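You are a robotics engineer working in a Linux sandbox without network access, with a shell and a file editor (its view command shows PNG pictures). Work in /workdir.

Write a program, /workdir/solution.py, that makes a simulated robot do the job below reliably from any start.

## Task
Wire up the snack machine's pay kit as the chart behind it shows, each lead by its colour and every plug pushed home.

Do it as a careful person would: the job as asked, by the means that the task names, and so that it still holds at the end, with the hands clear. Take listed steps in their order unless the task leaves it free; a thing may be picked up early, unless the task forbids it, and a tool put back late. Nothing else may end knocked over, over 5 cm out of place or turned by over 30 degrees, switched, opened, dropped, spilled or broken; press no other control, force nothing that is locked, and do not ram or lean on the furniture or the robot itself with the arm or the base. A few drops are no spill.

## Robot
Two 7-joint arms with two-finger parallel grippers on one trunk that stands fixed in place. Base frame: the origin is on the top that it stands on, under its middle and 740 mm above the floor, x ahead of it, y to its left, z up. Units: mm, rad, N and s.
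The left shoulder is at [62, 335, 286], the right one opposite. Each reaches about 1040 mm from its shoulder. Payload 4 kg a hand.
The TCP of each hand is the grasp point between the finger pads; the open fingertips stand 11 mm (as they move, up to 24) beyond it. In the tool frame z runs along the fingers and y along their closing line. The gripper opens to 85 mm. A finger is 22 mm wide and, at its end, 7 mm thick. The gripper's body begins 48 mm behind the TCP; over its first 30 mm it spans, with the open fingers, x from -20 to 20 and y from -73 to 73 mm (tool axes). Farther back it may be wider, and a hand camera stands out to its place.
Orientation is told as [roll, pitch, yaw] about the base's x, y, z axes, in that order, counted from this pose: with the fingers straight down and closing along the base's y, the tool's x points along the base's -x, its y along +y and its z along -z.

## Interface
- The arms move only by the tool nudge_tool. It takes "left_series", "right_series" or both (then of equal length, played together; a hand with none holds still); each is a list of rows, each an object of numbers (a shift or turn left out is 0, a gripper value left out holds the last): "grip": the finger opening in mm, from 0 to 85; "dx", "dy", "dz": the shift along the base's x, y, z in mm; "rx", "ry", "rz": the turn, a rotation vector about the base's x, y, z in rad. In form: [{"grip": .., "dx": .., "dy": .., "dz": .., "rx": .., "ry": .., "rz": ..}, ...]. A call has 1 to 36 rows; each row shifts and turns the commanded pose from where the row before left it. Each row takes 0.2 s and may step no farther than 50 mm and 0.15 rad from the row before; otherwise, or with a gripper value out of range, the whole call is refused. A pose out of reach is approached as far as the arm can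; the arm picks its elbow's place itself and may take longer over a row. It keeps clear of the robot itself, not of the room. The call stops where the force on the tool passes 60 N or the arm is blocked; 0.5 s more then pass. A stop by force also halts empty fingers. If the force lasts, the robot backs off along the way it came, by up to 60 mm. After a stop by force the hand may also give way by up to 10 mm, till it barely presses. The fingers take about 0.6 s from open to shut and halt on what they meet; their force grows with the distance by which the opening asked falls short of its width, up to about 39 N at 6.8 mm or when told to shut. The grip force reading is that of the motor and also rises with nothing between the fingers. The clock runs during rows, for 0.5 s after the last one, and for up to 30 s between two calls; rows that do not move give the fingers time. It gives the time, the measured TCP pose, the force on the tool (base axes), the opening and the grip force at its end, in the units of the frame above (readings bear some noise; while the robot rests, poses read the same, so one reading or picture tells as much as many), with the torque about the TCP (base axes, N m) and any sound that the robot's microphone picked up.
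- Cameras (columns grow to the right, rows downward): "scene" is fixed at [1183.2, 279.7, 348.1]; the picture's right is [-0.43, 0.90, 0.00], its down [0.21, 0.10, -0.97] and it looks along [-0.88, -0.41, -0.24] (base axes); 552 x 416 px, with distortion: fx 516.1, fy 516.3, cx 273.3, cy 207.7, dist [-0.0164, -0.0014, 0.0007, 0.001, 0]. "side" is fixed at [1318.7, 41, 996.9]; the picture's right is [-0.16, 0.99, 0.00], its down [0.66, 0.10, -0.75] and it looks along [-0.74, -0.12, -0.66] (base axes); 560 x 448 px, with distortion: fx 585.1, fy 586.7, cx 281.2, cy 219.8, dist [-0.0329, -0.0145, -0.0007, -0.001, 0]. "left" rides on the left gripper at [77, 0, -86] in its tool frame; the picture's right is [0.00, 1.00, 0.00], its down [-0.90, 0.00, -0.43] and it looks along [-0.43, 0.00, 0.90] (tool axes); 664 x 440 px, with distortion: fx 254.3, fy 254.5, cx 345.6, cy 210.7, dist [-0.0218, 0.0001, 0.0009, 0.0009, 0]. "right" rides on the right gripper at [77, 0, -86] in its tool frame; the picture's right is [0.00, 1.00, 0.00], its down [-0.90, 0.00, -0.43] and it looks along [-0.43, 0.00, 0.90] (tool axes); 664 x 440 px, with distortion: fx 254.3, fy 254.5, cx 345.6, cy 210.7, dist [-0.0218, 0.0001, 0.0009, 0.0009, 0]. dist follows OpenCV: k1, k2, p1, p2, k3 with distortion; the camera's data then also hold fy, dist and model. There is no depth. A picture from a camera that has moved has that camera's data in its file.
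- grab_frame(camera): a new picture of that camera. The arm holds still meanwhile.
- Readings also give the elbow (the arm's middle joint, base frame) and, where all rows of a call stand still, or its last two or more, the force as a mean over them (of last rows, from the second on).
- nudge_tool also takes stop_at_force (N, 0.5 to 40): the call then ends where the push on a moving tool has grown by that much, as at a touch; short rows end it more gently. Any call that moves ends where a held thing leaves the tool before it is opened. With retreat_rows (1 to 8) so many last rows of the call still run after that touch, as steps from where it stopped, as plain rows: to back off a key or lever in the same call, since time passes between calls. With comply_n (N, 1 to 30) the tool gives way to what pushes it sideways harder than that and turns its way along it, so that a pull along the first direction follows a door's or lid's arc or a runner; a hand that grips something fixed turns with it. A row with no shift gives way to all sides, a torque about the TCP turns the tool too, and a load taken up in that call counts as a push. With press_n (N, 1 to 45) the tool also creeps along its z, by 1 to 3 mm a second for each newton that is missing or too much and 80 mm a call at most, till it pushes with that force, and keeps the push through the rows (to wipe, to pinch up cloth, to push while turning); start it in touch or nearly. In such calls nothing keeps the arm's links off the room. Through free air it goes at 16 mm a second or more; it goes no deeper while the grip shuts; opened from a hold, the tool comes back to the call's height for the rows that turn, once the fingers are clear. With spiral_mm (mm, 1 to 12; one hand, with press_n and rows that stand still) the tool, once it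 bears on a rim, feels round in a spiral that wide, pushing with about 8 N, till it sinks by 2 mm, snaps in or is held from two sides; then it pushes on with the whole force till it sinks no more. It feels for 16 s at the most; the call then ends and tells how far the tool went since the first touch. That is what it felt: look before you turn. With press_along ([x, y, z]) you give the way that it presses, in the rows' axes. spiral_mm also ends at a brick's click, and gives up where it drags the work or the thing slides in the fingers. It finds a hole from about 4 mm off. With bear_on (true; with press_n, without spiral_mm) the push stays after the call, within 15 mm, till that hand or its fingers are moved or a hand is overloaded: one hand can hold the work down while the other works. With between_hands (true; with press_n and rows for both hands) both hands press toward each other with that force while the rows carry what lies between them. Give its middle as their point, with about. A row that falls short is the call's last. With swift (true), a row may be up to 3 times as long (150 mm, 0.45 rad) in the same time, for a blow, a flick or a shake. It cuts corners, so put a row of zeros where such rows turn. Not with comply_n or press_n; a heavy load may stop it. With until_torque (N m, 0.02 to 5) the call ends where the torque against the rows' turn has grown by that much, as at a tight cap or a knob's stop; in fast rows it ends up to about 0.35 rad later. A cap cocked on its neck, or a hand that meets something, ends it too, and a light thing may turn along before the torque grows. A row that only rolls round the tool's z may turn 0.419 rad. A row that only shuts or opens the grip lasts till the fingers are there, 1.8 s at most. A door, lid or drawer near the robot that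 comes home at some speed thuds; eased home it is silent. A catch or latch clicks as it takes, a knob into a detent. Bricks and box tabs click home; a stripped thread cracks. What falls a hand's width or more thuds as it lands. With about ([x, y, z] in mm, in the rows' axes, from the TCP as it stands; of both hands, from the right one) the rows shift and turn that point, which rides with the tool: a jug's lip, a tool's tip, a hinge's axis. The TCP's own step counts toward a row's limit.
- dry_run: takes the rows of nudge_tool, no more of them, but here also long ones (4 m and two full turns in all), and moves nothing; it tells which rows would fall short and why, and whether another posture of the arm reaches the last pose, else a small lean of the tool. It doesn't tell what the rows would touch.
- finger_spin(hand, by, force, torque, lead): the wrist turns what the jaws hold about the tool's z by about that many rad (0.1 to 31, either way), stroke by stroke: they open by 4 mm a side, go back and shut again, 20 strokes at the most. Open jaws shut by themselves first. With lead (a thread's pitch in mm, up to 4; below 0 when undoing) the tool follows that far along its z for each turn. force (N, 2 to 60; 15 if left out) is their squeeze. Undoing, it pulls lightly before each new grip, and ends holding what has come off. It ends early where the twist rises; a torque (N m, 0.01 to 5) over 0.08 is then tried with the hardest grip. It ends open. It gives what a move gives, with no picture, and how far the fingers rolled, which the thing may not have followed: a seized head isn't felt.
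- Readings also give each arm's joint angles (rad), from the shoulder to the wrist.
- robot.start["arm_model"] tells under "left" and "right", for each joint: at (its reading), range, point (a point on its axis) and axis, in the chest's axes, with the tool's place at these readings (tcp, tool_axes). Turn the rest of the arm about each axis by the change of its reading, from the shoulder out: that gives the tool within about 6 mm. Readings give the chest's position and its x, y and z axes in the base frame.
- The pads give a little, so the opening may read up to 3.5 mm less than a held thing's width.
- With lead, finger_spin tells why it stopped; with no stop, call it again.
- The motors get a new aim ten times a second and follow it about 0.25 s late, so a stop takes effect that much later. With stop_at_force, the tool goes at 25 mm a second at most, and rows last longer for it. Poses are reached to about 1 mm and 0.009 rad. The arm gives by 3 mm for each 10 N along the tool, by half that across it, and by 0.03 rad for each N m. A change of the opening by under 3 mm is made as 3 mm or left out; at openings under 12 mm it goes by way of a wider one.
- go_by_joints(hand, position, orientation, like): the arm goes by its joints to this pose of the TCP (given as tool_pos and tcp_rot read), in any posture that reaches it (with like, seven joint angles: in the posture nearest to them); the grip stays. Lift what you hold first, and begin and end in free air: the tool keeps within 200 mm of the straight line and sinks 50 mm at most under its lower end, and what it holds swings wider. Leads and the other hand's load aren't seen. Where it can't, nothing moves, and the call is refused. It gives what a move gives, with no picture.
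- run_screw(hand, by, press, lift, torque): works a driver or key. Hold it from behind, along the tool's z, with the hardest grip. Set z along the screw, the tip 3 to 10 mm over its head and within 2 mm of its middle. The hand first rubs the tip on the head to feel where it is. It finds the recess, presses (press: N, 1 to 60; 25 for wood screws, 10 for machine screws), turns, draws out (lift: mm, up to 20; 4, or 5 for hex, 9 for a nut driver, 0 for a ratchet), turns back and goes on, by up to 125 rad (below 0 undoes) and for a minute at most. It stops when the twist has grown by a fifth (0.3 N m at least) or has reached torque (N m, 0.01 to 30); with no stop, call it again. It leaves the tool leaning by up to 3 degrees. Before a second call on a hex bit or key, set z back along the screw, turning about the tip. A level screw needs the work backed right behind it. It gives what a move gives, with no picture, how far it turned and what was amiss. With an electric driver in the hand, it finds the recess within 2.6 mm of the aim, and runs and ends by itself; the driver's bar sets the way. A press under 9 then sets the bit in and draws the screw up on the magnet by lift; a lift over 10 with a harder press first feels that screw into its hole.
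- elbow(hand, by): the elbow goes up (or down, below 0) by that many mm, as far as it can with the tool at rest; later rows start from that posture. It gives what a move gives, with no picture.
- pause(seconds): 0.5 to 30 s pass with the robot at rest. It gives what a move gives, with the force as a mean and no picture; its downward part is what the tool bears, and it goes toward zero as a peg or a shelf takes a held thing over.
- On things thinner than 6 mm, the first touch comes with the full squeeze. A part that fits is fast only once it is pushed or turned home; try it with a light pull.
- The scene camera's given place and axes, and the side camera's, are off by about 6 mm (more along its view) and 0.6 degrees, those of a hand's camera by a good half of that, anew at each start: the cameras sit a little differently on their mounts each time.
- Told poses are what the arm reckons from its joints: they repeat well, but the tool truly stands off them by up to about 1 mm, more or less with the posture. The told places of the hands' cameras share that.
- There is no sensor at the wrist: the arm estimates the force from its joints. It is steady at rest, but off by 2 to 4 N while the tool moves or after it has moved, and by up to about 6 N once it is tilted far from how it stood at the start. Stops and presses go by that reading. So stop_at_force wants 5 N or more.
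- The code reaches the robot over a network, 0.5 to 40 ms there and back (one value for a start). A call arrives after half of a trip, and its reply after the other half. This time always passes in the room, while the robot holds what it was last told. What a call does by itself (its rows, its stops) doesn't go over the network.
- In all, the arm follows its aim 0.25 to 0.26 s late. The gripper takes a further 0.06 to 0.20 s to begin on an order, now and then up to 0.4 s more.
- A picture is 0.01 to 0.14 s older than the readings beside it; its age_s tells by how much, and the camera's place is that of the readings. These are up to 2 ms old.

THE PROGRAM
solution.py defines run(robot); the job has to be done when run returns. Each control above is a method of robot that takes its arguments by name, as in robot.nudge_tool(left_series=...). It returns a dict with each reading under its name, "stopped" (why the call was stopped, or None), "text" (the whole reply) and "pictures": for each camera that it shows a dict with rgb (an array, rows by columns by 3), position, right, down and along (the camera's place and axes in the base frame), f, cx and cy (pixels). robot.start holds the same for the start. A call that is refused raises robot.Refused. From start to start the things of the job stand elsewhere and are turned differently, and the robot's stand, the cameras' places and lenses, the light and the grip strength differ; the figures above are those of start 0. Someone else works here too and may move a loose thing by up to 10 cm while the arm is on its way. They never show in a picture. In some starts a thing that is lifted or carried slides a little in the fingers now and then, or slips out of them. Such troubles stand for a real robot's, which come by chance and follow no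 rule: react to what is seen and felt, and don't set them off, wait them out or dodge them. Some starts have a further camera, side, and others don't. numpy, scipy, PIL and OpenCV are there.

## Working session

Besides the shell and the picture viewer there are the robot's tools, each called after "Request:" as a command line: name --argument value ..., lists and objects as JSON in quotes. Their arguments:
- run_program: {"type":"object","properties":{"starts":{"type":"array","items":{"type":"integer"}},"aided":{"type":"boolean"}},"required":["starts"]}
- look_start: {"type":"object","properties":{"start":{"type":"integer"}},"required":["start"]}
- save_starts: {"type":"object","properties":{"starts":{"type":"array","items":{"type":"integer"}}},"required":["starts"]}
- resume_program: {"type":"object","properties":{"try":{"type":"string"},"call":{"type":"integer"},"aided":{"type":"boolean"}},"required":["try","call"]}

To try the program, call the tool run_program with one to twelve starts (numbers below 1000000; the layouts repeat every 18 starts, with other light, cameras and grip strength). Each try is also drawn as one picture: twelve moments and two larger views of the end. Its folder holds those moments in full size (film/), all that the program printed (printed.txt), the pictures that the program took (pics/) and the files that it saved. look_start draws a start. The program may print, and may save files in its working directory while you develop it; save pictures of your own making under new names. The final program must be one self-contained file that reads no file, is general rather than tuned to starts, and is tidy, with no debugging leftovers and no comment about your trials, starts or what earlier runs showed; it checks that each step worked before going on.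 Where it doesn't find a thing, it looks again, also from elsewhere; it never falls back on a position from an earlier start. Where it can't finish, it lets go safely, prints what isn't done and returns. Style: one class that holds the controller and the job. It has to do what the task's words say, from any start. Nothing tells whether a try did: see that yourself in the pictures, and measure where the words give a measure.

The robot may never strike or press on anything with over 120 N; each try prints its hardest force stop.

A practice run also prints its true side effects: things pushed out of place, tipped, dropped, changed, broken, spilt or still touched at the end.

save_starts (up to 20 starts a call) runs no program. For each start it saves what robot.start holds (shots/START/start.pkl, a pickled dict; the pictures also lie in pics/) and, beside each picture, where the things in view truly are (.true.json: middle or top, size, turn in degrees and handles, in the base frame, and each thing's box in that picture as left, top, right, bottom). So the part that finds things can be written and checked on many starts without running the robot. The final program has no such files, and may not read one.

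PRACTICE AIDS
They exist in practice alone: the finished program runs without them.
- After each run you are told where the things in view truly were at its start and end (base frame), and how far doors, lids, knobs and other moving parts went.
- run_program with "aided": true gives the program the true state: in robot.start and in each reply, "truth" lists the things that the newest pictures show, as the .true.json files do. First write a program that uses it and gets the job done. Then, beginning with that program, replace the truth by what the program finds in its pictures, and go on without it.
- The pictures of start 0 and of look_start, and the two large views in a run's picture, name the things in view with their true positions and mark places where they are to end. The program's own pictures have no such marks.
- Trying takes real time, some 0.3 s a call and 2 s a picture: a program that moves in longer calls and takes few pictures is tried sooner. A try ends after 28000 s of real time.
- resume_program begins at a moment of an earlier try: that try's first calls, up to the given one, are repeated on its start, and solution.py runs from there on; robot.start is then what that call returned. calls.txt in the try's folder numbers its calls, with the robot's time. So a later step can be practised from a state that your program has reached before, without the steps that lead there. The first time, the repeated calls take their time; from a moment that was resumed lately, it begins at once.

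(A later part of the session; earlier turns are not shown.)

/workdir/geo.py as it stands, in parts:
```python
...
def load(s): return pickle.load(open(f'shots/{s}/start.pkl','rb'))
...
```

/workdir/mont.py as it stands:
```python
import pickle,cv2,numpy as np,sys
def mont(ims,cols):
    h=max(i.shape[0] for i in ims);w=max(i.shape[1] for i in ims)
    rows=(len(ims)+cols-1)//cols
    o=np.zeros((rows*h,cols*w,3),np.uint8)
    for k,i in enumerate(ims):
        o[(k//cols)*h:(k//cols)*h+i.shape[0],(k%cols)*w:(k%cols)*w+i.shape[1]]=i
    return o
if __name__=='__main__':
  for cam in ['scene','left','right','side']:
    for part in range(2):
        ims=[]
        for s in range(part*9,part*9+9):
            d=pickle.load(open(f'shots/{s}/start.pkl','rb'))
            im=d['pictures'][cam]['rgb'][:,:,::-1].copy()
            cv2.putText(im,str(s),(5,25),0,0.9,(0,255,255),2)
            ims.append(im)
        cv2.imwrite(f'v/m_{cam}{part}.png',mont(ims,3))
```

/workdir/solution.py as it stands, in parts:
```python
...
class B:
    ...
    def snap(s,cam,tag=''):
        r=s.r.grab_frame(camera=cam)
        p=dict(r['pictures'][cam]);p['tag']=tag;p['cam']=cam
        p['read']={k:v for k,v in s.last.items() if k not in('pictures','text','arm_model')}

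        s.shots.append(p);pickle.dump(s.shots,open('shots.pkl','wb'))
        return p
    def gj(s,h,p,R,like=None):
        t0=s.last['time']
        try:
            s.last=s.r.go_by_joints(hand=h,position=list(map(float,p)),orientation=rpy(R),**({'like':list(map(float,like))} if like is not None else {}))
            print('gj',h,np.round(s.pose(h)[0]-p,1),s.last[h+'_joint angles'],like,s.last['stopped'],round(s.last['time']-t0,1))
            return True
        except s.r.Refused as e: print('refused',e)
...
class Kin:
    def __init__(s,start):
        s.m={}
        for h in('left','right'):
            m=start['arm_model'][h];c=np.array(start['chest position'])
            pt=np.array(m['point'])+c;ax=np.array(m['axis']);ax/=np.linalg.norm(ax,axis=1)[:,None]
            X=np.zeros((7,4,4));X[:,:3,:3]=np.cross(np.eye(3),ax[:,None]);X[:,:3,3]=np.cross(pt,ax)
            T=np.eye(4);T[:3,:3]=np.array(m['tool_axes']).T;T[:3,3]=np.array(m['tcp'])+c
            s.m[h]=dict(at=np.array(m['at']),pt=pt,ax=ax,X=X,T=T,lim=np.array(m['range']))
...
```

Request:
run_program --starts '[0]'

```text
start 0: the program ran to its end; ended at 36 s after 19 calls; force stops 0; side effects: none; picture: runs/008_start0/film.png
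truly, at the start (base frame, mm): red lead middle [354.0, -280.0, 5.0]; red plug middle [245.0, -209.0, 8.0], turned 25.0 degrees; red plug middle [372.0, -150.0, 8.0], turned 24.0 degrees; yellow lead middle [345.0, -260.0, 3.0]; yellow plug middle [154.0, -187.0, 8.0], turned 28.0 degrees; yellow plug middle [410.0, -59.0, 8.0], turned 23.0 degrees; green lead middle [631.0, -60.0, 3.0]; green plug middle [580.0, 63.0, 8.0], turned 53.0 degrees; green plug middle [501.0, -52.0, 8.0], turned 55.0 degrees; blue lead middle [529.0, -24.0, 3.0]; blue plug middle [526.0, 181.0, 8.0], turned 44.0 degrees; blue plug middle [324.0, -14.0, 8.0], turned 42.0 degrees
truly, at the end (base frame, mm): red lead middle [354.0, -280.0, 5.0]; red plug middle [245.0, -209.0, 8.0], turned 25.0 degrees; red plug middle [372.0, -150.0, 8.0], turned 24.0 degrees; yellow lead middle [345.0, -260.0, 3.0]; yellow plug middle [154.0, -187.0, 8.0], turned 28.0 degrees; yellow plug middle [410.0, -59.0, 8.0], turned 23.0 degrees; green lead middle [631.0, -60.0, 3.0]; green plug middle [580.0, 63.0, 8.0], turned 53.0 degrees; green plug middle [501.0, -52.0, 8.0], turned 55.0 degrees; blue lead middle [529.0, -24.0, 3.0]; blue plug middle [526.0, 181.0, 8.0], turned 44.0 degrees; blue plug middle [324.0, -14.0, 8.0], turned 42.0 degrees
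 0.   -0.02 -0.    0.02] elb [-0.93  4.9   1.36] 1.5 0.5
want [-0.28  0.38 -0.3   1.35 -0.01  1.56 -0.79] diff [-0.03  0.01 -0.05  0.    0.02 -0.   -0.01] elb [ 0.54 -5.   -0.85] 1.3 0.3
want [-0.09  0.36  0.    1.35 -0.11  1.56 -0.69] diff [-0.03  0.   -0.04 -0.    0.01 -0.   -0.01] elb [-0.46 -3.89 -0.03] 1.6 0.3
want [ 0.11  0.36  0.3   1.36 -0.2   1.58 -0.6 ] diff [-0.01 -0.   -0.01  0.    0.   -0.    0.  ] elb [-0.44 -1.5   0.21] 1.4 0.3
want [ 0.31  0.39  0.6   1.37 -0.3   1.6  -0.5 ] diff [-0.03 -0.01 -0.04 -0.    0.01 -0.01 -0.01] elb [-1.12 -4.71  0.94] 1.5 0.5
want [ 0.31  0.39  0.6   1.37 -0.3   1.6  -0.5 ] diff [-0.03 -0.01 -0.04 -0.    0.01 -0.01 -0.01] elb [-1.06 -5.01  0.94] 0.7 0.2
want [ 0.48  0.44  0.9   1.38 -0.41  1.65 -0.38] diff [-0.02 -0.01 -0.05 -0.    0.02 -0.01 -0.01] elb [-2.17 -5.65  2.07] 1.5 0.3
want [ 0.37  0.4   0.7   1.37 -0.33  1.61 -0.46] diff [-0.01 -0.   -0.01 -0.    0.    0.   -0.  ] elb [-0.29 -1.41  0.31] 1.2 0.3
want [-0.09  0.36  0.    1.35 -0.11  1.56 -0.69] diff [-0.  0. -0. -0.  0.  0.  0.] elb [ 1.04 -0.29 -0.41] 2.4 0.5
time: 23.9
left_tool_pos: [453.9, 76.9, 338.8]
left_tcp_rot: [0.0, 0.0, 0.0]
left_contact_force: [-0.1, -0.1, 0.0]
left_moment: [-0.02, -0.03, 0.01]
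left_gripper_width: 85.1
left_finger_force: 0.0
left_joint angles: [0.351, 0.401, -0.346, 1.276, 0.133, 1.487, 2.459]
left_elbow: [214.1, 279.1, 673.8]
right_tool_pos: [479.9, -330.1, 330.2]
right_tcp_rot: [0.002, -0.176, 2.355]
right_contact_force: [
want [-0.4   0.72 -0.5   1.15  0.2   1.46 -0.83] diff [ 0.01 -0.    0.03 -0.   -0.02  0.    0.02] elb [0.65 3.69 0.78] 2.0 0.6
want [-0.36  0.71 -0.4   1.15  0.14  1.45 -0.78] diff [-0.01  0.   -0.01 -0.    0.01  0.   -0.  ] elb [-0.05 -1.96 -0.58] 0.9 0.2
want [-0.31  0.69 -0.3   1.15  0.08  1.45 -0.74] diff [ 0.01 -0.    0.02 -0.   -0.01 -0.    0.01] elb [0.21 1.86 0.33] 1.0 0.2
-20 [313.0, -466.1, 593.0] [-0.469, 0.761, -0.66, 1.143, 0.305, 1.482, -0.899] [580.0, -380.0, 230.1] 0.3
-20 [315.9, -494.0, 577.1] [-0.546, 0.819, -0.864, 1.138, 0.447, 1.52, -0.997] [579.9, -380.0, 230.0] 0.4
30 [312.0, -441.2, 603.9] [-0.394, 0.721, -0.482, 1.147, 0.188, 1.463, -0.817] [579.9, -379.9, 230.0] 0.3
30 [313.0, -422.9, 609.0] [-0.332, 0.7, -0.347, 1.15, 0.103, 1.454, -0.756] [580.0, -380.0, 230.1] 0.2
30 [315.0, -398.0, 614.1] [-0.239, 0.679, -0.157, 1.155, -0.01, 1.45, -0.672] [580.1, -379.9, 230.2] 0.3
-30 [314.1, -476.1, 588.0] [-0.497, 0.778, -0.73, 1.141, 0.353, 1.492, -0.934] [580.0, -379.9, 229.5] 0.4
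```

```bash
cd /workdir; df -h . | tail -1
python3 - <<'E'
from geo import *
from mont import mont
ims=[]
for s in (1,5,10,16):
    d=load(s)
    for c in('scene','side'): ims.append(d['pictures'][c]['rgb'][:,:,::-1])
cv2.imwrite('v/a.png',cv2.resize(mont(ims,4),None,fx=.85,fy=.85,interpolation=cv2.INTER_AREA))
E
```

```text
/dev/vda        252G  1.6G   80G   2% /
```

View /workdir/v/a.png

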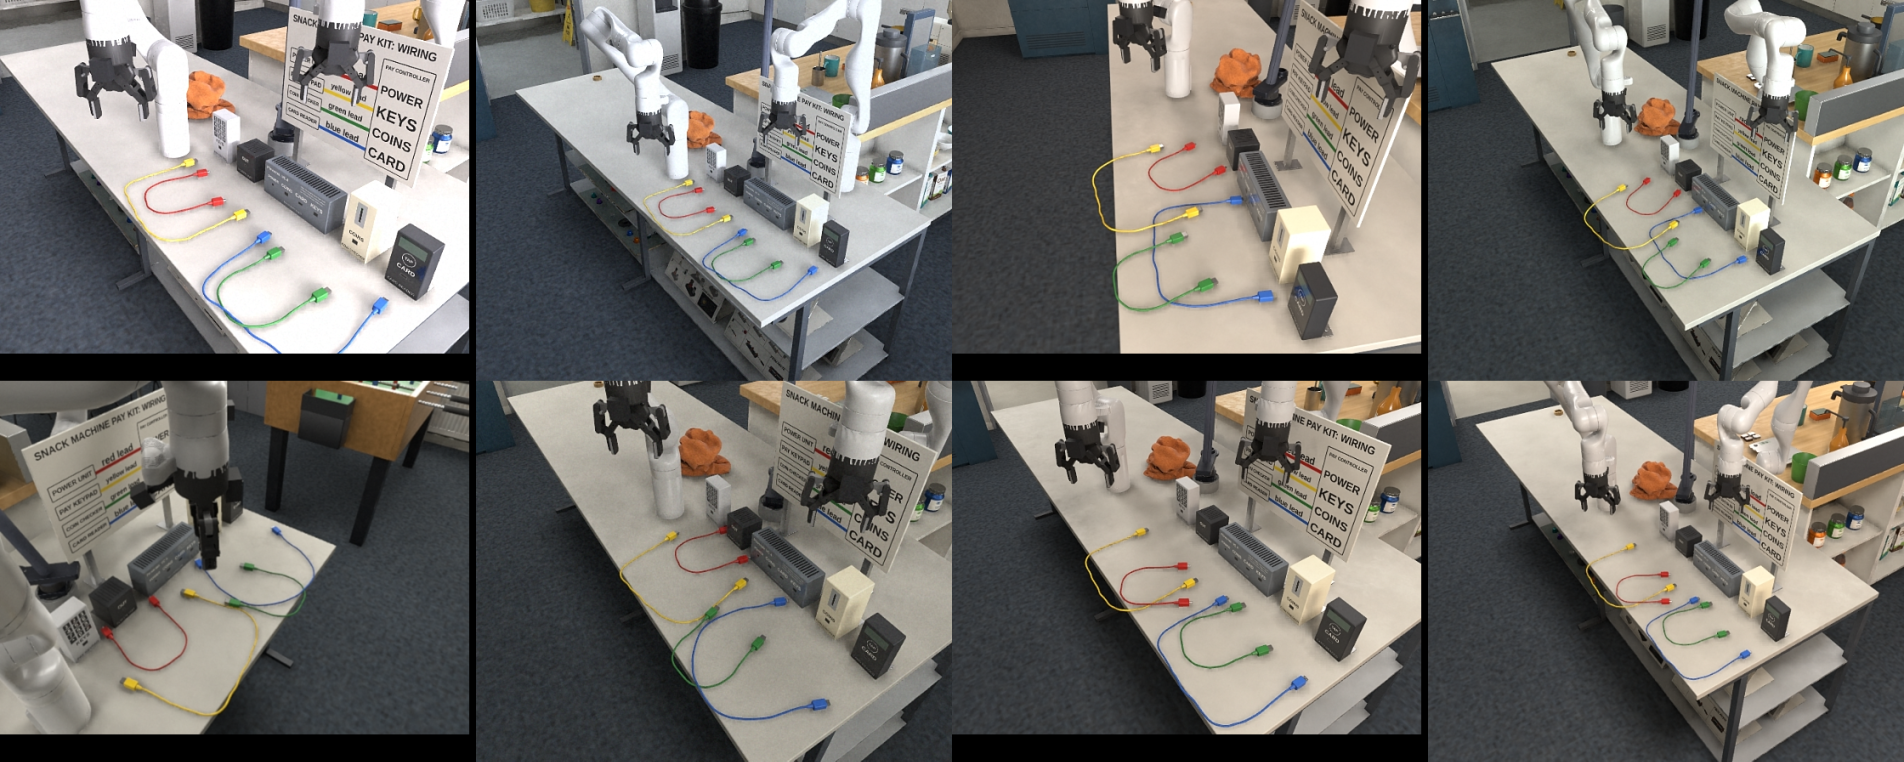

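```bash
cd /workdir; cat > core.py <<'E'
"""Wires the snack machine's pay kit as its chart shows.

Poses are 4x4 matrices in the base frame (mm). The kit's frame has its origin on the table under
the middle of the controller's face, x along the row of boxes and y into their faces. A plug's
frame has its origin in the middle of its body and y along its tip.
"""
import cv2
import numpy as np
from scipy.optimize import linear_sum_assignment
from scipy.sparse.csgraph import dijkstra
from scipy.spatial.transform import Rotation

HANDS = ("right", "left")
COLOURS = ("red", "yellow", "green", "blue")

# Keypad, power unit, controller, coin checker, card reader: x from, x to, depth, height, shade.
BOXES = np.array([[-345, -275, 45, 135, .62], [-229, -151, 66, 82, .15], [-108, 108, 60, 92, .36],
                  [157, 223, 75, 147, .72], [272, 347, 36, 127, .14]])
CHART_Y, CHART_HALF_WIDTH, CHART_TOP = 147, 212, 435
# The chart's rows: height of the coloured bar, x of the two sockets it joins, size of their holes.
CHART_ROWS = ((310, (-190, -75), (6.5, 6.5)), (260, (-310, 75), (13, 9)),
              (211, (-25, 190), (13, 9)), (161, (25, 310), (13, 5)))
SOCKET_Z = 40.3

PLUG_HALF = np.array([8.43, 13.78, 7.34])
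PLUG_ROUNDING = 1.86
PLUG_Z = 7.5
PLUG_HOME_Y = -14.1
PLUG_TIP = 12
BOOT = ((-13.78, 4.7), (-27.8, 2.3))  # y and radius at both ends of the cable's boot

WIDE, NARROW = 85.0, 30.0  # finger openings for looking and for taking a plug
PAD_END, PAD_HALF_WIDTH, OPEN_PAD_END = 23.7, 11.0, 10.0
PARKS = {"left": (400, 540, 480), "right": (390, -700, 480)}
SWINGS = np.linspace(-1.5, 1.5, 11)  # angles of the third joint, which swings the elbow
# Balls that cover an arm: between which two joints, how many, radius.
ARM_BALLS = ((1, 3, 10, 50), (3, 3, 1, 62), (3, 5, 8, 46), (5, 5, 1, 58), (5, 6, 5, 42))
# Balls that cover a hand, mirrored in y: x, y, z in tool axes, radius, share of the opening in y.
HAND_BALLS = np.array([
    [-8, 3.5, 20.7, 3, .5], [8, 3.5, 20.7, 3, .5], [-6, 5, 10, 5, .5], [6, 5, 10, 5, .5],
    [-4, 7, -2, 7, .5], [4, 7, -2, 7, .5], [0, 10, -20, 14, .5], [0, 10, -44, 20, .5],
    [0, 22, -60, 20, 0], [0, 48, -60, 20, .1], [0, 10, -100, 36, 0], [0, 0, -135, 39, 0],
    [-48, 12, -84, 5, 0], [-48, 0, -84, 5, 0], [-46, 6, -97, 7, 0], [-46, 6, -110, 7, 0],
    [80, 12, -95, 22, 0], [58, 24, -158, 26, 0]])
MAST_RADIUS, BASE_RADIUS = 30, 47


def frame(x=0.0, y=0.0, z=0.0, yaw=0.0, pitch=0.0):
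    """Pose, or array of poses, that is turned about z and then about its own x."""
    x, y, z, yaw, pitch = np.broadcast_arrays(x, y, z, yaw, pitch)
    c, s, cp, sp, zero = np.cos(yaw), np.sin(yaw), np.cos(pitch), np.sin(pitch), np.zeros(x.shape)
    cells = [c, -s * cp, s * sp, x, s, c * cp, -c * sp, y, zero, sp, cp, z, zero, zero, zero, zero + 1]
    return np.stack(cells, -1).reshape(x.shape + (4, 4))


def place(pose, points):
    return np.asarray(points) @ pose[..., :3, :3].swapaxes(-1, -2) + pose[..., None, :3, 3]


def relative(origin, pose):
    return np.linalg.inv(origin) @ pose


def yaw_of(pose):
    return np.arctan2(pose[..., 1, 0], pose[..., 0, 0])


def lattice(*axes):
    return np.stack(np.meshgrid(*axes, indexing="ij"), -1).reshape(-1, len(axes)).astype(float)


def tool_down(tilt):
    """Tool pointing down, with its camera on the -y side, and leant that way by tilt degrees."""
    axes = np.array([[0, -1, 0, 0], [-1, 0, 0, 0], [0, 0, -1, 0], [0, 0, 0, 1.0]])
    return frame(pitch=np.radians(tilt)) @ axes


def grasp_pose(tilt, back=4.0, height=3.0, turned=0):
    """Tool in a plug's frame: pad ends `back` behind its middle and `height` over the table."""
    rise = height - PLUG_Z + PAD_HALF_WIDTH * np.abs(np.sin(np.radians(tilt)))
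    return frame(0, -back, rise, np.pi * turned) @ tool_down(tilt) @ frame(z=-PAD_END)


def project(picture, points):
    axes = np.array([picture["right"], picture["down"], picture["along"]])
    seen = (points - picture["position"]) @ axes.T
    depth = np.maximum(seen[..., 2], 1e-3)
    x, y = seen[..., 0] / depth, seen[..., 1] / depth
    k1, k2, p1, p2, k3 = picture.get("dist", np.zeros(5))
    r2 = x * x + y * y
    gain = 1 + r2 * (k1 + r2 * (k2 + r2 * k3))
    column = picture["cx"] + picture["f"] * (x * gain + 2 * p1 * x * y + p2 * (r2 + 2 * x * x))
    row = picture["cy"] + picture.get("fy", picture["f"]) * (y * gain + 2 * p2 * x * y + p1 * (r2 + 2 * y * y))
    return np.where((r2 < 3)[..., None], np.stack([column, row], -1), -99).astype(np.float32)


def sample(image, pixels):
    """Values of a float image at rows of pixels; NaN outside it."""
    return cv2.remap(image, pixels.astype(np.float32), None, cv2.INTER_LINEAR, borderValue=(np.nan,) * 4)


def tint(rgb, colour):
    red, green, blue = np.moveaxis(rgb.astype(np.float32), -1, 0)
    return {"red": red - np.maximum(green, blue), "yellow": np.minimum(red, green) - blue,
            "green": green - np.maximum(red, blue), "blue": blue - np.maximum(red, green)}[colour]


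def coloured(rgb, colour):
    return tint(rgb, colour) > 0.27 * rgb.max(-1) + 6


def climb(score, start, span, rounds=4, steps=5):
    """Coarse-to-fine grid search for the parameters with the highest score."""
    best, grid = np.asarray(start, float), lattice(*[np.linspace(-1, 1, steps)] * len(start)) * span
    for _ in range(rounds):
        values = score(best + grid)
        best, grid = best + grid[values.argmax()], grid * 0.45
    return best, values.max()


def likeness(values, expected):
    """Correlation of each row of samples with a pattern, lowered by the share that is not in view."""
    values, expected = np.atleast_3d(values), expected.reshape(1, len(expected), -1)
    known = ~np.isnan(values)
    count = known.sum(1, keepdims=True) + 1e-6
    a, b = (np.where(known, v - np.where(known, v, 0).sum(1, keepdims=True) / count, 0) for v in (values, expected))
    correlation = (a * b).sum((1, 2)) / np.sqrt((a * a).sum((1, 2)) * (b * b).sum((1, 2)) + 1e-9)
    return correlation * np.sqrt(known.mean((1, 2)))


def edge_contrast(image, pixels, normals, width=1.0):
    """How much higher the image is just inside each outline point than just outside."""
    steps = [sample(image, pixels - d * normals) - sample(image, pixels + d * normals) for d in (0.6 * width, 1.6 * width)]
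    return np.nan_to_num(np.mean(steps, 0))


def plug_outline(picture, pose):
    """Points of a plug (in its frame) that draw its silhouette, and their outward normals in the picture."""
    a, b = lattice(*[np.linspace(0, np.pi / 2, 3)] * 2).T
    corner = PLUG_HALF - PLUG_ROUNDING + PLUG_ROUNDING * np.c_[np.cos(a) * np.cos(b), np.sin(a) * np.cos(b), np.sin(b)]
    body = (lattice(*[(-1, 1)] * 3)[:, None] * corner).reshape(-1, 3)
    ring = np.linspace(0, 2 * np.pi, 12, endpoint=False)
    boot = np.concatenate([np.c_[radius * np.cos(ring), 0 * ring + y, radius * np.sin(ring)] for y, radius in BOOT])
    hulls = []
    for part in (body, boot):
        pixels = project(picture, place(pose, part))
        order = cv2.convexHull(pixels, returnPoints=False).ravel()
        hulls.append((part[order], pixels[order]))
    spacing = max(cv2.arcLength(hulls[0][1], True), 1) / 60
    points, normals = [], []
    for (corners, pixels), (_, other) in zip(hulls, hulls[::-1]):
        sides, steps = np.roll(pixels, -1, 0) - pixels, np.roll(corners, -1, 0) - corners
        ends = np.r_[0, np.cumsum(np.linalg.norm(sides, axis=1))]
        for along in np.arange(spacing / 2, ends[-1], spacing):
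            i = np.searchsorted(ends, along) - 1
            length = ends[i + 1] - ends[i]
            share = (along - ends[i]) / length
            point = corners[i] + share * steps[i]
            if point[1] > BOOT[1][0] + 1 and cv2.pointPolygonTest(other, (pixels[i] + share * sides[i]).tolist(), True) < -1:
                points.append(point)
                normals.append([sides[i, 1] / length, -sides[i, 0] / length])
    return np.reshape(points, (-1, 3)), np.reshape(normals, (-1, 2))


def fit_plug(picture, image, poses, start, span, rounds=4):
    """Fits a plug's silhouette to a tint image. `poses` turns rows of parameters into plug poses.

    Gives the parameters and the share of the outline that lies on an edge of the colour.
    """
    for width, shrink in ((1.5, 1), (1.0, 0.3))[:1 + (rounds > 2)]:
        points, normals = plug_outline(picture, poses(np.atleast_2d(start))[0])
        if len(points) < 20:
            return start, 0.0

        def contrast(rows):
            return edge_contrast(image, project(picture, place(poses(rows), points)), normals, width)
        start, _ = climb(lambda rows: contrast(rows).mean(1), start, shrink * np.asarray(span), rounds)
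    inside = sample(image, project(picture, place(poses(start[None]), PLUG_HALF * lattice(*[(-.5, .5)] * 3))))
    level = max(np.nan_to_num(inside).mean(), 15)
    return start, np.clip(contrast(start[None]) / (0.5 * level), -1, 1).mean()


def kit_pattern(fine):
    """Points on the boxes, the table before them and the chart, with their shade and colourfulness."""
    table, inset, parts = 0.75, 2 if fine else 7, []
    for x0, x1, depth, height, shade in BOXES:
        xs = np.linspace(x0 + inset, x1 - inset, max(4, int((x1 - x0) / (8 if fine else 25))))
        parts += [(lattice(xs, [0], np.linspace(inset, height - inset, 4)), shade, 0),
                  (lattice(xs, [8, depth - 8], [height]), shade, 0),
                  (lattice(xs, [-2 * inset, -40], [0]), table, 0)]
        if fine:
            parts += [(lattice(xs, [0], [4, 7]), shade, 0), (lattice(xs, [-1.5, -7], [0]), table, 0),
                      (lattice([x0 - 3, x0 - 7, x1 + 3, x1 + 7], [-2, 0], [0]), table, 0)]
    if not fine:
        xs, bars = np.linspace(-62, 62, 7), np.array([row[0] for row in CHART_ROWS])
        parts += [(lattice(xs, [CHART_Y], bars), 0.4, 0.6), (lattice(xs, [CHART_Y], bars - 17), table, 0),
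                  (lattice(np.linspace(-200, 200, 9), [CHART_Y], [135, 420]), table, 0)]
    looks = [np.tile([np.log(shade + 0.03), 2 * colour], (len(points), 1)) for points, shade, colour in parts]
    return np.concatenate([part[0] for part in parts]), np.concatenate(looks)


def kit_score(pictures, blur, fine=False):
    """Scoring function for rows of x, y and yaw of the kit."""
    points, expected = kit_pattern(fine)
    images = []
    for picture in pictures:
        rgb = picture["rgb"].astype(np.float32) / 255
        looks = np.dstack([np.log(rgb.mean(2) + 0.03), 2 * np.ptp(rgb, axis=2) / (rgb.max(2) + 0.15)])
        images.append(cv2.GaussianBlur(looks, (0, 0), blur * picture["f"] / 500))

    def score(rows):
        poses = frame(rows[:, 0], rows[:, 1], 0, rows[:, 2])
        total = 0
        for picture, image in zip(pictures, images):
            faces_camera = ((picture["position"] - poses[:, :3, 3]) * poses[:, :3, 1]).sum(1) < 0
            total = total + faces_camera * likeness(sample(image, project(picture, place(poses, points))), expected)
        return total / len(pictures)
    return score


class Wiring:
    """Drives both arms and does the job. A step that does not work raises RuntimeError."""

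    def __init__(self, robot):
        self.robot = robot
        self.reading = robot.start
        self.random = np.random.default_rng(0)
        self.arms = {hand: self.arm_model(hand) for hand in HANDS}
        self.camera_shift = {hand: np.zeros(3) for hand in HANDS}
        # Until the kit is found, all the room that it could take up counts as solid.
        self.kit = frame()
        self.blocks = np.array([[[220, -900, 0], [1000, 900, CHART_TOP]]], float)
        self.sockets = {}
        self.seated = set()
        self.loose = []
        self.parks = {hand: self.park_posture(hand) for hand in HANDS}

    # ------------------------------------------------------------------ kinematics

    def arm_model(self, hand):
        told, chest = self.robot.start["arm_model"][hand], np.array(self.robot.start["chest position"])
        points, axes = np.array(told["point"]) + chest, np.array(told["axis"])
        axes /= np.linalg.norm(axes, axis=1, keepdims=True)
        twists = np.zeros((7, 4, 4))
        twists[:, :3, :3], twists[:, :3, 3] = np.cross(np.eye(3), axes[:, None]), np.cross(points, axes)
        tool = frame(*(np.array(told["tcp"]) + chest))
        tool[:3, :3] = np.transpose(told["tool_axes"])
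        return {"at": np.array(told["at"]), "range": np.array(told["range"]), "points": points,
                "axes": axes, "twists": twists, "tool": tool}

    def forward(self, hand, joints):
        """Tool pose, and a point on each joint's axis and its direction, for rows of joint angles."""
        arm = self.arms[hand]
        angles = (joints - arm["at"])[..., None, None]
        links = np.eye(4) + np.sin(angles) * arm["twists"] + (1 - np.cos(angles)) * (arm["twists"] @ arm["twists"])
        for i in range(1, 7):
            links[..., i, :, :] = links[..., i - 1, :, :] @ links[..., i, :, :]
        points = place(links, arm["points"][:, None])[..., 0, :]
        return links[..., 6, :, :] @ arm["tool"], points, (links[..., :3, :3] @ arm["axes"][..., None])[..., 0]

    def inverse(self, hand, poses, joints, keep_swing=False, rounds=14):
        """Joint angles near the given ones that reach the poses, and whether they do so within their ranges."""
        for _ in range(rounds):
            tool, points, axes = self.forward(hand, joints)
            turn = Rotation.from_matrix(poses[:, :3, :3] @ tool[:, :3, :3].swapaxes(1, 2)).as_rotvec()
            error = np.c_[(poses - tool)[:, :3, 3] / 300, turn]
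            rates = np.concatenate([np.cross(axes, tool[:, None, :3, 3] - points) / 300, axes], -1)
            rates[:, 2] *= not keep_swing
            step = (rates @ np.linalg.solve(rates.swapaxes(1, 2) @ rates + 1e-3 * np.eye(6), error[..., None]))[..., 0]
            joints = joints + step * np.minimum(1, 0.5 / (np.abs(step).max(1, keepdims=True) + 1e-9))
        joints = (joints + np.pi) % (2 * np.pi) - np.pi
        low, high = self.arms[hand]["range"].T
        return joints, (np.abs(error).max(1) < 2e-3) & ((joints > low + 0.08) & (joints < high - 0.08)).all(1)

    def postures(self, hand, poses):
        """Elbow-up solutions for every pose and every swing of the elbow, one after another."""
        arm, poses = self.arms[hand], np.repeat(poses, len(SWINGS), 0)
        out = place(poses, [[0, 0, -310]])[:, 0] - arm["points"][1]
        joints = np.tile([0, 0.6, 0, 1.4, 0, 1.1, 0], (len(poses), 1))
        joints[:, 2] = np.resize(SWINGS, len(poses))
        joints[:, 0] = np.arctan2(out[:, 1], out[:, 0]) * arm["axes"][0, 2] + 0.5 * joints[:, 2]
        tool, _, axes = self.forward(hand, joints)
        joints[:, 6] = ((yaw_of(poses) - yaw_of(tool) + np.pi) % (2 * np.pi) - np.pi) * np.sign(axes[:, 6, 2])
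        return self.inverse(hand, poses, joints, keep_swing=True)

    def park_posture(self, hand):
        return self.postures(hand, (frame(*PARKS[hand], np.pi / 8) @ tool_down(0))[None])[0][len(SWINGS) // 2]

    # ------------------------------------------------------------------ clearance

    def arm_balls(self, points):
        spans = [(np.linspace(points[..., i, :], points[..., j, :], count, axis=-2), np.full(count, radius))
                 for i, j, count, radius in ARM_BALLS]
        return np.concatenate([span[0] for span in spans], -2), np.concatenate([span[1] for span in spans])

    def hand_balls(self, tool, opening):
        local = HAND_BALLS[:, :3] + np.outer(HAND_BALLS[:, 4], [0, opening, 0])
        return place(tool, np.r_[local, local * [1, -1, 1]]), np.tile(HAND_BALLS[:, 3], 2)

    def kit_distance(self, points):
        local = place(np.linalg.inv(self.kit), points)[..., None, :]
        outside = np.maximum(self.blocks[:, 0] - local, local - self.blocks[:, 1])
        return (np.linalg.norm(np.maximum(outside, 0), axis=-1) + np.minimum(outside.max(-1), 0)).min(-1)

    def room_gap(self, centres, radii):
        """Distance of sets of balls from the kit, the table and the robot's mast."""
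        mast = np.hypot(centres[..., 0], centres[..., 1]) - MAST_RADIUS
        return (np.minimum(np.minimum(self.kit_distance(centres), centres[..., 2]), mast) - radii).min(-1)

    @staticmethod
    def ball_gap(centres, radii, others, other_radii):
        squares = ((centres ** 2).sum(-1)[..., None] + (others ** 2).sum(-1)[..., None, :]
                   - 2 * centres @ others.swapaxes(-1, -2))
        return (np.sqrt(np.abs(squares)) - radii[:, None] - other_radii).min((-1, -2))

    def clearance(self, hand, joints, idle, opening, held=None):
        """Gaps that the arm's links and its hand keep, with the other arm at the joint angles `idle`."""
        other = HANDS[hand == HANDS[0]]
        idle_tool, idle_points, _ = self.forward(other, idle)
        bases = [(np.linspace(arm["points"][0] * [1, 1, 0], arm["points"][0] + [0, 0, 90], 8), np.full(8, BASE_RADIUS))
                 for arm in (self.arms[other], self.arms[hand])]
        parts = [self.arm_balls(idle_points), self.hand_balls(idle_tool, WIDE)] + bases
        body, body_radii = (np.concatenate(part) for part in zip(*parts))
        tool, points, _ = self.forward(hand, joints)
        (links, link_radii), (parts, radii) = self.arm_balls(points), self.hand_balls(tool, opening)
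        upper = ARM_BALLS[0][2]
        arm_gap = np.min([self.room_gap(links, link_radii),
                          self.ball_gap(links[:, upper:], link_radii[upper:], body, body_radii),
                          self.ball_gap(links[:, :upper], link_radii[:upper], body[:-8], body_radii[:-8]),
                          self.ball_gap(parts, radii, body, body_radii),
                          self.ball_gap(parts, radii, links[:, :upper], link_radii[:upper])], 0)
        hand_gap = self.room_gap(parts, radii)
        if held is not None:
            hand_gap = np.minimum(hand_gap, self.room_gap(place(tool @ held, [[0, -6, 0], [0, 6, 0], [0, 18, 0]]), 9))
        return arm_gap, hand_gap

    def reach(self, hand, poses, entries=None, opening=NARROW):
        """For each tool pose, how good its best posture is (-inf if there is none), and that posture.

        With entries, the tool comes in a straight line from those poses, and their postures are given.
        """
        merit, best = np.full(len(poses), -np.inf), np.zeros((len(poses), 7))
        stages = [poses] if entries is None else [poses, (poses + entries) / 2, entries]
        wrist = np.linalg.norm(place(poses, [[0, 0, -310]])[:, 0] - self.arms[hand]["points"][1], axis=1)
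        free = (wrist < 740) & np.all([self.room_gap(*self.hand_balls(stage, opening)) > 2 for stage in stages], 0)
        if not free.any():
            return merit, best
        joints, reached = self.postures(hand, poses[free])
        value = np.full(len(joints), 40.0)
        for stage in stages:
            joints, still = self.inverse(hand, np.repeat(stage[free], len(SWINGS), 0), joints, rounds=4)
            gap, _ = self.clearance(hand, joints, self.parks[HANDS[hand == HANDS[0]]], opening)
            reached &= still & (gap > 4) & (joints[:, 3] > 0.2)
            value = np.minimum(value, np.minimum(gap, 50 * joints[:, 3]))
        value = np.where(reached, value - 3 * np.abs(joints[:, 2]), -np.inf).reshape(-1, len(SWINGS))
        merit[free] = value.max(1)
        best[free] = joints.reshape(-1, len(SWINGS), 7)[np.arange(len(value)), value.argmax(1)]
        return merit, best

    def route(self, hand, goal, held):
        """Joint angles to pass, in straight lines, on a free way to the goal."""
        start, idle = self.joints(hand), self.joints(HANDS[hand == HANDS[0]])

        def gaps(joints):
            return np.array(self.clearance(hand, joints, idle, self.opening(hand), held))

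        def free(a, b):
            line = np.linspace(a, b, 3 + int(np.abs(b - a)[:6].max() / 0.03 + np.abs(b - a)[6] / 0.1))
            gap = gaps(line)
            ramp = 40 * np.abs(line[:, None] - [start, goal]).max(-1)
            needed = np.minimum((end_gaps[:, None] - 1 + ramp * (end_gaps[:, None] < 8)).min(-1), 20)
            return (gap >= np.minimum(needed, np.maximum(end_gaps.min(1, keepdims=True) - 1, 8))).all()

        end_gaps = gaps(np.array([start, goal]))
        if free(start, goal):
            return [goal]
        for count in (40, 120):
            shares = np.clip(self.random.uniform(-0.3, 1.3, (count, 1)), 0, 1)
            seeds = start + shares * (goal - start)
            spread = [50, 50, 50] if held is not None else [100, 100, 200]
            shifts = self.random.normal(size=(count, 3)) * spread
            poses = frame(*shifts[:, :2].T, np.abs(shifts[:, 2])) @ self.forward(hand, seeds)[0]
            stops, reached = self.inverse(hand, poses, seeds)
            nodes = np.r_[[start, goal], stops[reached & (gaps(stops).min(0) > 15)]]
            cost = np.linalg.norm((nodes[:, None] - nodes) * [2, 2, 1, 1.5, 1, 1, 0.3], axis=-1) + 0.1
            for _ in range(300):
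                distance, following = dijkstra(cost, indices=1, return_predecessors=True)
                if np.isinf(distance[0]):
                    break
                path = [0]
                while path[-1] != 1:
                    path.append(following[path[-1]])
                blocked = [(a, b) for a, b in zip(path, path[1:]) if not free(nodes[a], nodes[b])]
                if not blocked:
                    return nodes[path[1:]]
                for a, b in blocked:
                    cost[a, b] = cost[b, a] = np.inf
        raise RuntimeError(f"no free way for the {hand} arm")

    # ------------------------------------------------------------------ motion

    def joints(self, hand):
        return np.array(self.reading[hand + "_joint angles"])

    def opening(self, hand):
        return self.reading[hand + "_gripper_width"]

    def force(self, hand):
        return np.array(self.reading[hand + "_contact_force"])

    def tool(self, hand):
        pose = frame(*self.reading[hand + "_tool_pos"])
        pose[:3, :3] = Rotation.from_euler("xyz", self.reading[hand + "_tcp_rot"]).as_matrix() * [-1, 1, -1]
        return pose

    def nudge(self, hand, rows, **options):
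        self.reading = self.robot.nudge_tool(**{hand + "_series": rows}, **options)

    def grip(self, hand, opening):
        if abs(self.opening(hand) - opening) > 3:
            self.nudge(hand, [{"grip": opening}, {}])

    def shift(self, hand, offset, turn=(0, 0, 0), **options):
        count = 1 + int(max(np.linalg.norm(offset) / 25, np.linalg.norm(turn) / 0.1))
        row = dict(zip(("dx", "dy", "dz", "rx", "ry", "rz"), (np.r_[offset, turn] / count).tolist()))
        self.nudge(hand, [row] * count + [{}], **options)

    def move(self, hand, goal, within=None, **options):
        """Moves the tool in a straight line; with `within`, corrects till it is that near to the goal."""
        for _ in range(3):
            tool = self.tool(hand)
            turn = Rotation.from_matrix(goal[:3, :3] @ tool[:3, :3].T).as_rotvec()
            self.shift(hand, (goal - tool)[:3, 3], turn, **options)
            if self.reading["stopped"]:
                raise RuntimeError(f"the {hand} hand was stopped: {self.reading['stopped']}")
            if within is None or np.linalg.norm((goal - self.tool(hand))[:3, 3]) < within:
                break

    def travel(self, hand, goal, held=None):
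        """Takes the arm to the given joint angles, clear of the kit and of the robot."""
        start = self.joints(hand)
        if np.abs(goal - start).max() < 0.06:
            return
        for stop in self.route(hand, goal, held):
            count = 1 + int((np.abs(stop - start) / [.7, .7, .9, .7, 1.2, 1.2, 2]).max())
            for joints in np.linspace(start, stop, count + 1)[1:]:
                pose = self.forward(hand, joints)[0]
                angles = Rotation.from_matrix(pose[:3, :3] * [-1, 1, -1]).as_euler("xyz")
                try:
                    self.reading = self.robot.go_by_joints(hand=hand, position=pose[:3, 3].tolist(),
                                                           orientation=angles.tolist(), like=joints.tolist())
                except self.robot.Refused as refusal:
                    raise RuntimeError(f"the {hand} arm cannot go there: {refusal}") from None
                if self.reading["stopped"]:
                    raise RuntimeError(f"the {hand} arm was stopped: {self.reading['stopped']}")
            start = stop

    def take_turn(self, hand):
        """Gets the other arm out of the way."""
        other = HANDS[hand == HANDS[0]]
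        self.travel(other, self.parks[other])

    # ------------------------------------------------------------------ seeing

    def look(self, camera):
        picture = dict(self.robot.grab_frame(camera=camera)["pictures"][camera])
        picture["position"] = np.array(picture["position"])
        if camera in HANDS:
            picture["position"] += self.tool(camera)[:3, :3] @ self.camera_shift[camera]
        return picture

    def look_at(self, hand, point, yaw, distance, tilt=5):
        """A picture of a point, taken as nearly from the given side and distance as the arm can."""
        changes = lattice([0, -.3, .3, -.6, .6], [0, -10, 10, -20], [1, 1.15, .85, 1.4])
        lens = frame(-77 + 0.43 * distance * changes[:, 2], 0, 86 - 0.9 * distance * changes[:, 2])
        poses = frame(*point, yaw + changes[:, 0]) @ tool_down(tilt + changes[:, 1]) @ lens
        merit, joints = self.reach(hand, poses, opening=WIDE)
        merit[self.room_gap(*self.hand_balls(poses, WIDE)) < 25] = -np.inf
        merit -= np.abs(changes - [0, 0, 1]) @ [25, 0.5, 50]
        if np.isinf(merit.max()):
            return None
        self.take_turn(hand)
        self.travel(hand, joints[merit.argmax()])
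        self.grip(hand, WIDE)
        return self.look(hand)
E
cat > dev.py <<'E'


import pickle,time
class Rec:
    def __init__(s,robot): s.r=robot;s.start=robot.start;s.Refused=robot.Refused;s.last=robot.start;s.n=0;s.tag=''
    def __getattr__(s,name):
        def call(**kw):
            r=getattr(s.r,name)(**kw);s.n+=1
            if name=='grab_frame':
                p=dict(r['pictures'][kw['camera']]);p['cam']=kw['camera'];p['n']=s.n
                p['read']={k:v for k,v in s.last.items() if k not in('pictures','text','arm_model')}
                p['png']=cv2.imencode('.png',p.pop('rgb'))[1]
                with open('shots.pkl','ab') as f: pickle.dump(p,f)
            elif name!='dry_run': s.last=r
            return r
        return call
E
cat > exp1.py <<'E'
def run(robot):
    robot=Rec(robot);w=Wiring(robot)
    for h in HANDS: w.move(h,frame(z=max(0,475-w.tool(h)[2,3]))@w.tool(h))
    for h in HANDS: w.travel(h,w.parks[h]);print(h,np.round(w.joints(h)-w.parks[h],2))
    pics=[w.look('scene')]
    def find(pics):
        G=lattice(np.arange(100,701,25),np.arange(-400,401,25),np.radians(np.arange(0,360,7.5)))
        sc=kit_score(pics,4);s=np.concatenate([sc(G[i:i+4000]) for i in range(0,len(G),4000)])
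        sc=kit_score(pics,2)
        return max((climb(sc,g,[20,20,.08]) for g in G[np.argsort(-s)[:8]]),key=lambda r:r[1])
    x,s=find(pics);print('coarse',x.round(2),round(s,2))
    p=w.look_at('right',place(frame(x[0],x[1],0,x[2]),[[0,0,100]])[0],x[2],600,tilt=10)
    x,s=find([p]);print('hand',x.round(2),round(s,2))
    w.kit=frame(x[0],x[1],0,x[2])
    w.blocks=np.array([[[a,0,0],[b,d,h]] for a,b,d,h,_ in BOXES]+[[[-CHART_HALF_WIDTH,CHART_Y-3,0],[CHART_HALF_WIDTH,CHART_Y+6,CHART_TOP]]],float)
    for h,u in (('right',-170),('right',170),('left',170)):
        p=w.look_at(h,place(w.kit,[[u,-70,0]])[0],x[2],310);print(h,u,p is not None and relative(w.kit,w.tool(h))[:3,3].round())
    print('time',w.reading['time'])
E
cat core.py dev.py exp1.py > solution.py
cat > fake.py <<'E'
import pickle,numpy as np,cv2,glob
from core import *
np.set_printoptions(precision=2,suppress=True,linewidth=170)
class Fake:
    class Refused(Exception):pass
    def __init__(s,n): s.start=pickle.load(open(f'shots/{n}/start.pkl','rb'))
def shots(run):
    out=[]
    with open(glob.glob(f'runs/{run}*/shots.pkl')[0],'rb') as f:
        while True:
            try:p=pickle.load(f)
            except EOFError:return out
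            p['rgb']=cv2.imdecode(p.pop('png'),1);p['position']=np.array(p['position']);out.append(p)
E
python3 - <<'E'
from fake import *
import time
for s in (0,7,10):
    w=Wiring(Fake(s));print(w.parks)
    for h in HANDS:
        q,ok=w.inverse(h,(frame(z=475-w.tool(h)[2,3])@w.tool(h))[None],w.joints(h)[None])
        w.reading[h+'_joint angles']=q[0];print(h,ok,q)
    for h in HANDS:
        t=time.time();print(h,np.array(w.route(h,w.parks[h],None)),time.time()-t);w.reading[h+'_joint angles']=w.parks[h]
E
```

```text
{'right': array([-0.85,  0.54,  0.  ,  0.57,  0.  ,  2.04, -0.33]), 'left': array([-0.56,  0.24,  0.  ,  1.02,  0.  ,  1.88,  1.74])}
right [False] [[-0.4   0.49 -1.2   0.93  0.5   1.97  2.59]]
left [ True] [[ 0.42  0.45 -0.34  0.75  0.16  1.96  2.48]]
right [[-0.82  0.29 -1.36  1.1   0.3   1.96  2.73]
 [-0.85  0.54  0.    0.57  0.    2.04 -0.33]] 0.06255769729614258
left [[-0.56  0.24  0.    1.02  0.    1.88  1.74]] 0.0030024051666259766
{'right': array([-0.85,  0.54,  0.  ,  0.56,  0.  ,  2.04, -0.33]), 'left': array([-0.56,  0.24,  0.  ,  1.02,  0.  ,  1.88,  1.73])}
right [ True] [[ 0.38  0.2  -0.36  1.11  0.07  1.84  2.43]]
left [False] [[ 2.43 -0.51  1.62  1.08  0.56  1.98  2.58]]
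right [[-0.85  0.54  0.    0.56  0.    2.04 -0.33]] 0.004678010940551758
left [[-0.56  0.24  0.    1.02  0.    1.88  1.73]] 0.005808591842651367
{'right': array([-0.85,  0.54,  0.  ,  0.56,  0.  ,  2.04, -0.33]), 'left': array([-0.56,  0.24,  0.  ,  1.02, -0.  ,  1.88,  1.73])}
right [ True] [[ 2.1  -0.44  1.23  1.32  0.44  1.94  2.4 ]]
left [ True] [[ 0.08  0.37 -0.68  0.94  0.24  1.9   2.49]]
right [[-0.85  0.54  0.    0.56  0.    2.04 -0.33]] 0.011114358901977539
left [[-0.38  0.34 -0.1   0.85  0.04  1.96  1.68]
 [-0.56  0.24  0.    1.02 -0.    1.88  1.73]] 0.03639674186706543
```

```bash
cd /workdir; python3 - <<'E'
s=open('core.py').read()
s=s.replace('''PARKS = {"left": (400, 540, 480), "right": (390, -700, 480)}
''','''# Joint angles that hold an arm high and out to its own side.
PARKS = {"left": np.array([-0.55, 0.25, 0, 1.0, 0, 1.6, 0.8]), "right": np.array([-0.85, 0.5, 0, 0.65, 0, 1.6, -0.5])}
''')
s=s.replace('''        self.parks = {hand: self.park_posture(hand) for hand in HANDS}
''','')
a=s.index('    def park_posture');b=s.index('    # ------------------------------------------------------------------ clearance')
s=s[:a]+s[b:]
s=s.replace('self.parks','PARKS').replace('HANDS[hand == HANDS[0]]','OTHER[hand]')
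s=s.replace('''HANDS = ("right", "left")
''','''HANDS = ("right", "left")
OTHER = {"right": "left", "left": "right"}
''')
a=s.index('            gap = gaps(line)');b=s.index('        end_gaps =')
s=s[:a]+'''            from_ends = np.abs(line[:, None] - [start, goal])[..., :6].max(-1)
            return (gaps(line) >= np.minimum((end_gaps[:, None] - 1 + 20 * from_ends).min(-1), 15)).all()

'''+s[b:]
s=s.replace('''        other = OTHER[hand]
        self.travel(other, PARKS[other])''','''        self.travel(OTHER[hand], PARKS[OTHER[hand]])''')
open('core.py','w').write(s)
E
sed -i 's/w.parks/PARKS/g; s/475-/470-/' exp1.py; cat core.py dev.py exp1.py > solution.py
python3 - <<'E'
from fake import *
import time
for s in range(18):
    w=Wiring(Fake(s))
    for h in HANDS:
        q,ok=w.inverse(h,(frame(z=470-w.tool(h)[2,3])@w.tool(h))[None],w.joints(h)[None])
        w.reading[h+'_joint angles']=q[0]
    o=[]
    for h in HANDS:
        t=time.time();o+=[len(w.route(h,PARKS[h],None)),round(time.time()-t,2)];w.reading[h+'_joint angles']=PARKS[h]
    print(s,o,end=';')
for h in HANDS:print(w.forward(h,PARKS[h])[0][:3,3])
E
```

```text
0 [2, 0.03, 2, 0.02];1 [2, 0.14, 2, 0.02];2 [2, 0.02, 1, 0.0];3 [2, 0.13, 1, 0.0];4 [2, 0.02, 2, 0.02];5 [2, 0.02, 2, 0.05];6 [2, 0.02, 2, 0.02];7 [2, 0.02, 1, 0.01];8 [2, 0.02, 1, 0.0];9 [2, 0.1, 2, 0.02];10 [1, 0.01, 2, 0.02];11 [2, 0.02, 2, 0.02];12 [2, 0.02, 2, 0.02];13 [2, 0.02, 1, 0.0];14 [2, 0.02, 2, 0.02];15 [2, 0.02, 1, 0.0];16 [2, 0.02, 2, 0.02];17 [2, 0.02, 2, 0.02];[ 461.46 -784.99  497.39]
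[479.57 585.54 496.29]
```

Request:
run_program --starts '[0,7,10]'

```text
start 0: the program ran to its end; ended at 52 s after 22 calls; force stops 0; side effects: none; picture: runs/009_start0/film.png
truly, at the start (base frame, mm): red lead middle [354.0, -280.0, 5.0]; red plug middle [245.0, -209.0, 8.0], turned 25.0 degrees; red plug middle [372.0, -150.0, 8.0], turned 24.0 degrees; yellow lead middle [345.0, -260.0, 3.0]; yellow plug middle [154.0, -187.0, 8.0], turned 28.0 degrees; yellow plug middle [410.0, -59.0, 8.0], turned 23.0 degrees; green lead middle [631.0, -60.0, 3.0]; green plug middle [580.0, 63.0, 8.0], turned 53.0 degrees; green plug middle [501.0, -52.0, 8.0], turned 55.0 degrees; blue lead middle [529.0, -24.0, 3.0]; blue plug middle [526.0, 181.0, 8.0], turned 44.0 degrees; blue plug middle [324.0, -14.0, 8.0], turned 42.0 degrees
truly, at the end (base frame, mm): red lead middle [354.0, -280.0, 5.0]; red plug middle [245.0, -209.0, 8.0], turned 25.0 degrees; red plug middle [372.0, -150.0, 8.0], turned 24.0 degrees; yellow lead middle [345.0, -260.0, 3.0]; yellow plug middle [154.0, -187.0, 8.0], turned 28.0 degrees; yellow plug middle [410.0, -59.0, 8.0], turned 23.0 degrees; green lead middle [631.0, -60.0, 3.0]; green plug middle [580.0, 63.0, 8.0], turned 53.0 degrees; green plug middle [501.0, -52.0, 8.0], turned 55.0 degrees; blue lead middle [529.0, -24.0, 3.0]; blue plug middle [526.0, 181.0, 8.0], turned 44.0 degrees; blue plug middle [324.0, -14.0, 8.0], turned 42.0 degrees
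right [ 0.01  0.    0.01 -0.   -0.01  0.    0.  ]
left [ 0. -0.  0.  0. -0. -0.  0.]
coarse [290.65  52.06   0.78] 0.77
hand [309.59  28.89   0.8 ] 0.81
right -170 [-170. -143.  187.]
right 170 [ 170. -143.  187.]
left 170 [ 170. -109.  197.]
time 52.0

start 7: the program crashed; ended at 25 s after 11 calls; force stops 0; side effects: none; picture: runs/009_start7/film.png
truly, at the start (base frame, mm): red lead middle [473.0, -49.0, 3.0]; red plug middle [344.0, -29.0, 8.0], turned 49.0 degrees; red plug middle [436.0, 77.0, 8.0], turned 49.0 degrees; yellow lead middle [517.0, -113.0, 3.0]; yellow plug middle [334.0, -94.0, 8.0], turned 48.0 degrees; yellow plug middle [523.0, 112.0, 8.0], turned 48.0 degrees; green lead middle [716.0, 204.0, 3.0]; green plug middle [641.0, 313.0, 8.0], turned 67.0 degrees; green plug middle [586.0, 185.0, 8.0], turned 67.0 degrees; blue lead middle [783.0, 80.0, -5.0]; blue plug middle [759.0, 282.0, 8.0], turned 50.0 degrees; blue plug middle [579.0, 68.0, 8.0], turned 50.0 degrees
truly, at the end (base frame, mm): red lead middle [473.0, -49.0, 3.0]; red plug middle [344.0, -29.0, 8.0], turned 49.0 degrees; red plug middle [436.0, 77.0, 8.0], turned 49.0 degrees; yellow lead middle [517.0, -113.0, 3.0]; yellow plug middle [334.0, -94.0, 8.0], turned 48.0 degrees; yellow plug middle [523.0, 112.0, 8.0], turned 48.0 degrees; green lead middle [716.0, 204.0, 3.0]; green plug middle [641.0, 313.0, 8.0], turned 67.0 degrees; green plug middle [586.0, 185.0, 8.0], turned 67.0 degrees; blue lead middle [783.0, 80.0, -5.0]; blue plug middle [759.0, 282.0, 8.0], turned 50.0 degrees; blue plug middle [579.0, 68.0, 8.0], turned 50.0 degrees
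right [ 0.01  0.    0.04 -0.   -0.03  0.01  0.01]
left [ 0.01 -0.    0.02  0.   -0.   -0.    0.01]
coarse [447.98 166.11   0.78] 0.86
Traceback (most recent call last):
  File "solution.py", line 509, in run
    x,s=find([p]);print('hand',x.round(2),round(s,2))
        ~~~~^^^^^
  File "solution.py", line 504, in find
    sc=kit_score(pics,4);s=np.concatenate([sc(G[i:i+4000]) for i in range(0,len(G),4000)])
  File "solution.py", line 209, in kit_score
    rgb = picture["rgb"].astype(np.float32) / 255
          ~~~~~~~^^^^^^^
TypeError: 'NoneType' object is not subscriptable

start 10: the program ran to its end; ended at 53 s after 25 calls; force stops 0; side effects: none; picture: runs/009_start10/film.png
truly, at the start (base frame, mm): red lead middle [250.0, -191.0, 3.0]; red plug middle [130.0, -138.0, 8.0], turned 34.0 degrees; red plug middle [247.0, -60.0, 8.0], turned 34.0 degrees; yellow lead middle [392.0, -249.0, 3.0]; yellow plug middle [189.0, -284.0, 8.0], turned 57.0 degrees; yellow plug middle [341.0, -49.0, 8.0], turned 57.0 degrees; green lead middle [584.0, -93.0, 3.0]; green plug middle [518.0, 21.0, 8.0], turned 62.0 degrees; green plug middle [453.0, -103.0, 8.0], turned 62.0 degrees; blue lead middle [576.0, -32.0, 3.0]; blue plug middle [640.0, 163.0, 8.0], turned 22.0 degrees; blue plug middle [381.0, 57.0, 8.0], turned 22.0 degrees
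truly, at the end (base frame, mm): red lead middle [250.0, -191.0, 3.0]; red plug middle [130.0, -138.0, 8.0], turned 34.0 degrees; red plug middle [247.0, -60.0, 8.0], turned 34.0 degrees; yellow lead middle [392.0, -249.0, 3.0]; yellow plug middle [189.0, -284.0, 8.0], turned 57.0 degrees; yellow plug middle [341.0, -49.0, 8.0], turned 57.0 degrees; green lead middle [584.0, -93.0, 3.0]; green plug middle [518.0, 21.0, 8.0], turned 62.0 degrees; green plug middle [453.0, -103.0, 8.0], turned 62.0 degrees; blue lead middle [576.0, -32.0, 3.0]; blue plug middle [640.0, 163.0, 8.0], turned 22.0 degrees; blue plug middle [381.0, 57.0, 8.0], turned 22.0 degrees
right [ 0.02 -0.    0.04  0.01 -0.03 -0.01  0.01]
left [ 0.01  0.    0.02  0.   -0.01  0.    0.01]
coarse [303.89  42.89   0.75] 0.57
hand [311.04  41.95   0.8 ] 0.79
right -170 [-170. -143.  187.]
right 170 [ 170. -143.  187.]
left 170 [ 170. -109.  197.]
time 52.7
```

```bash
cd /workdir; python3 - <<'E'
from fake import *
from mont import mont
S=shots('009_start10')
cv2.imwrite('v/a.png',mont([p['rgb'][:,:,::-1] for p in S[1:]],2))
E
```

```text
(no output)
```

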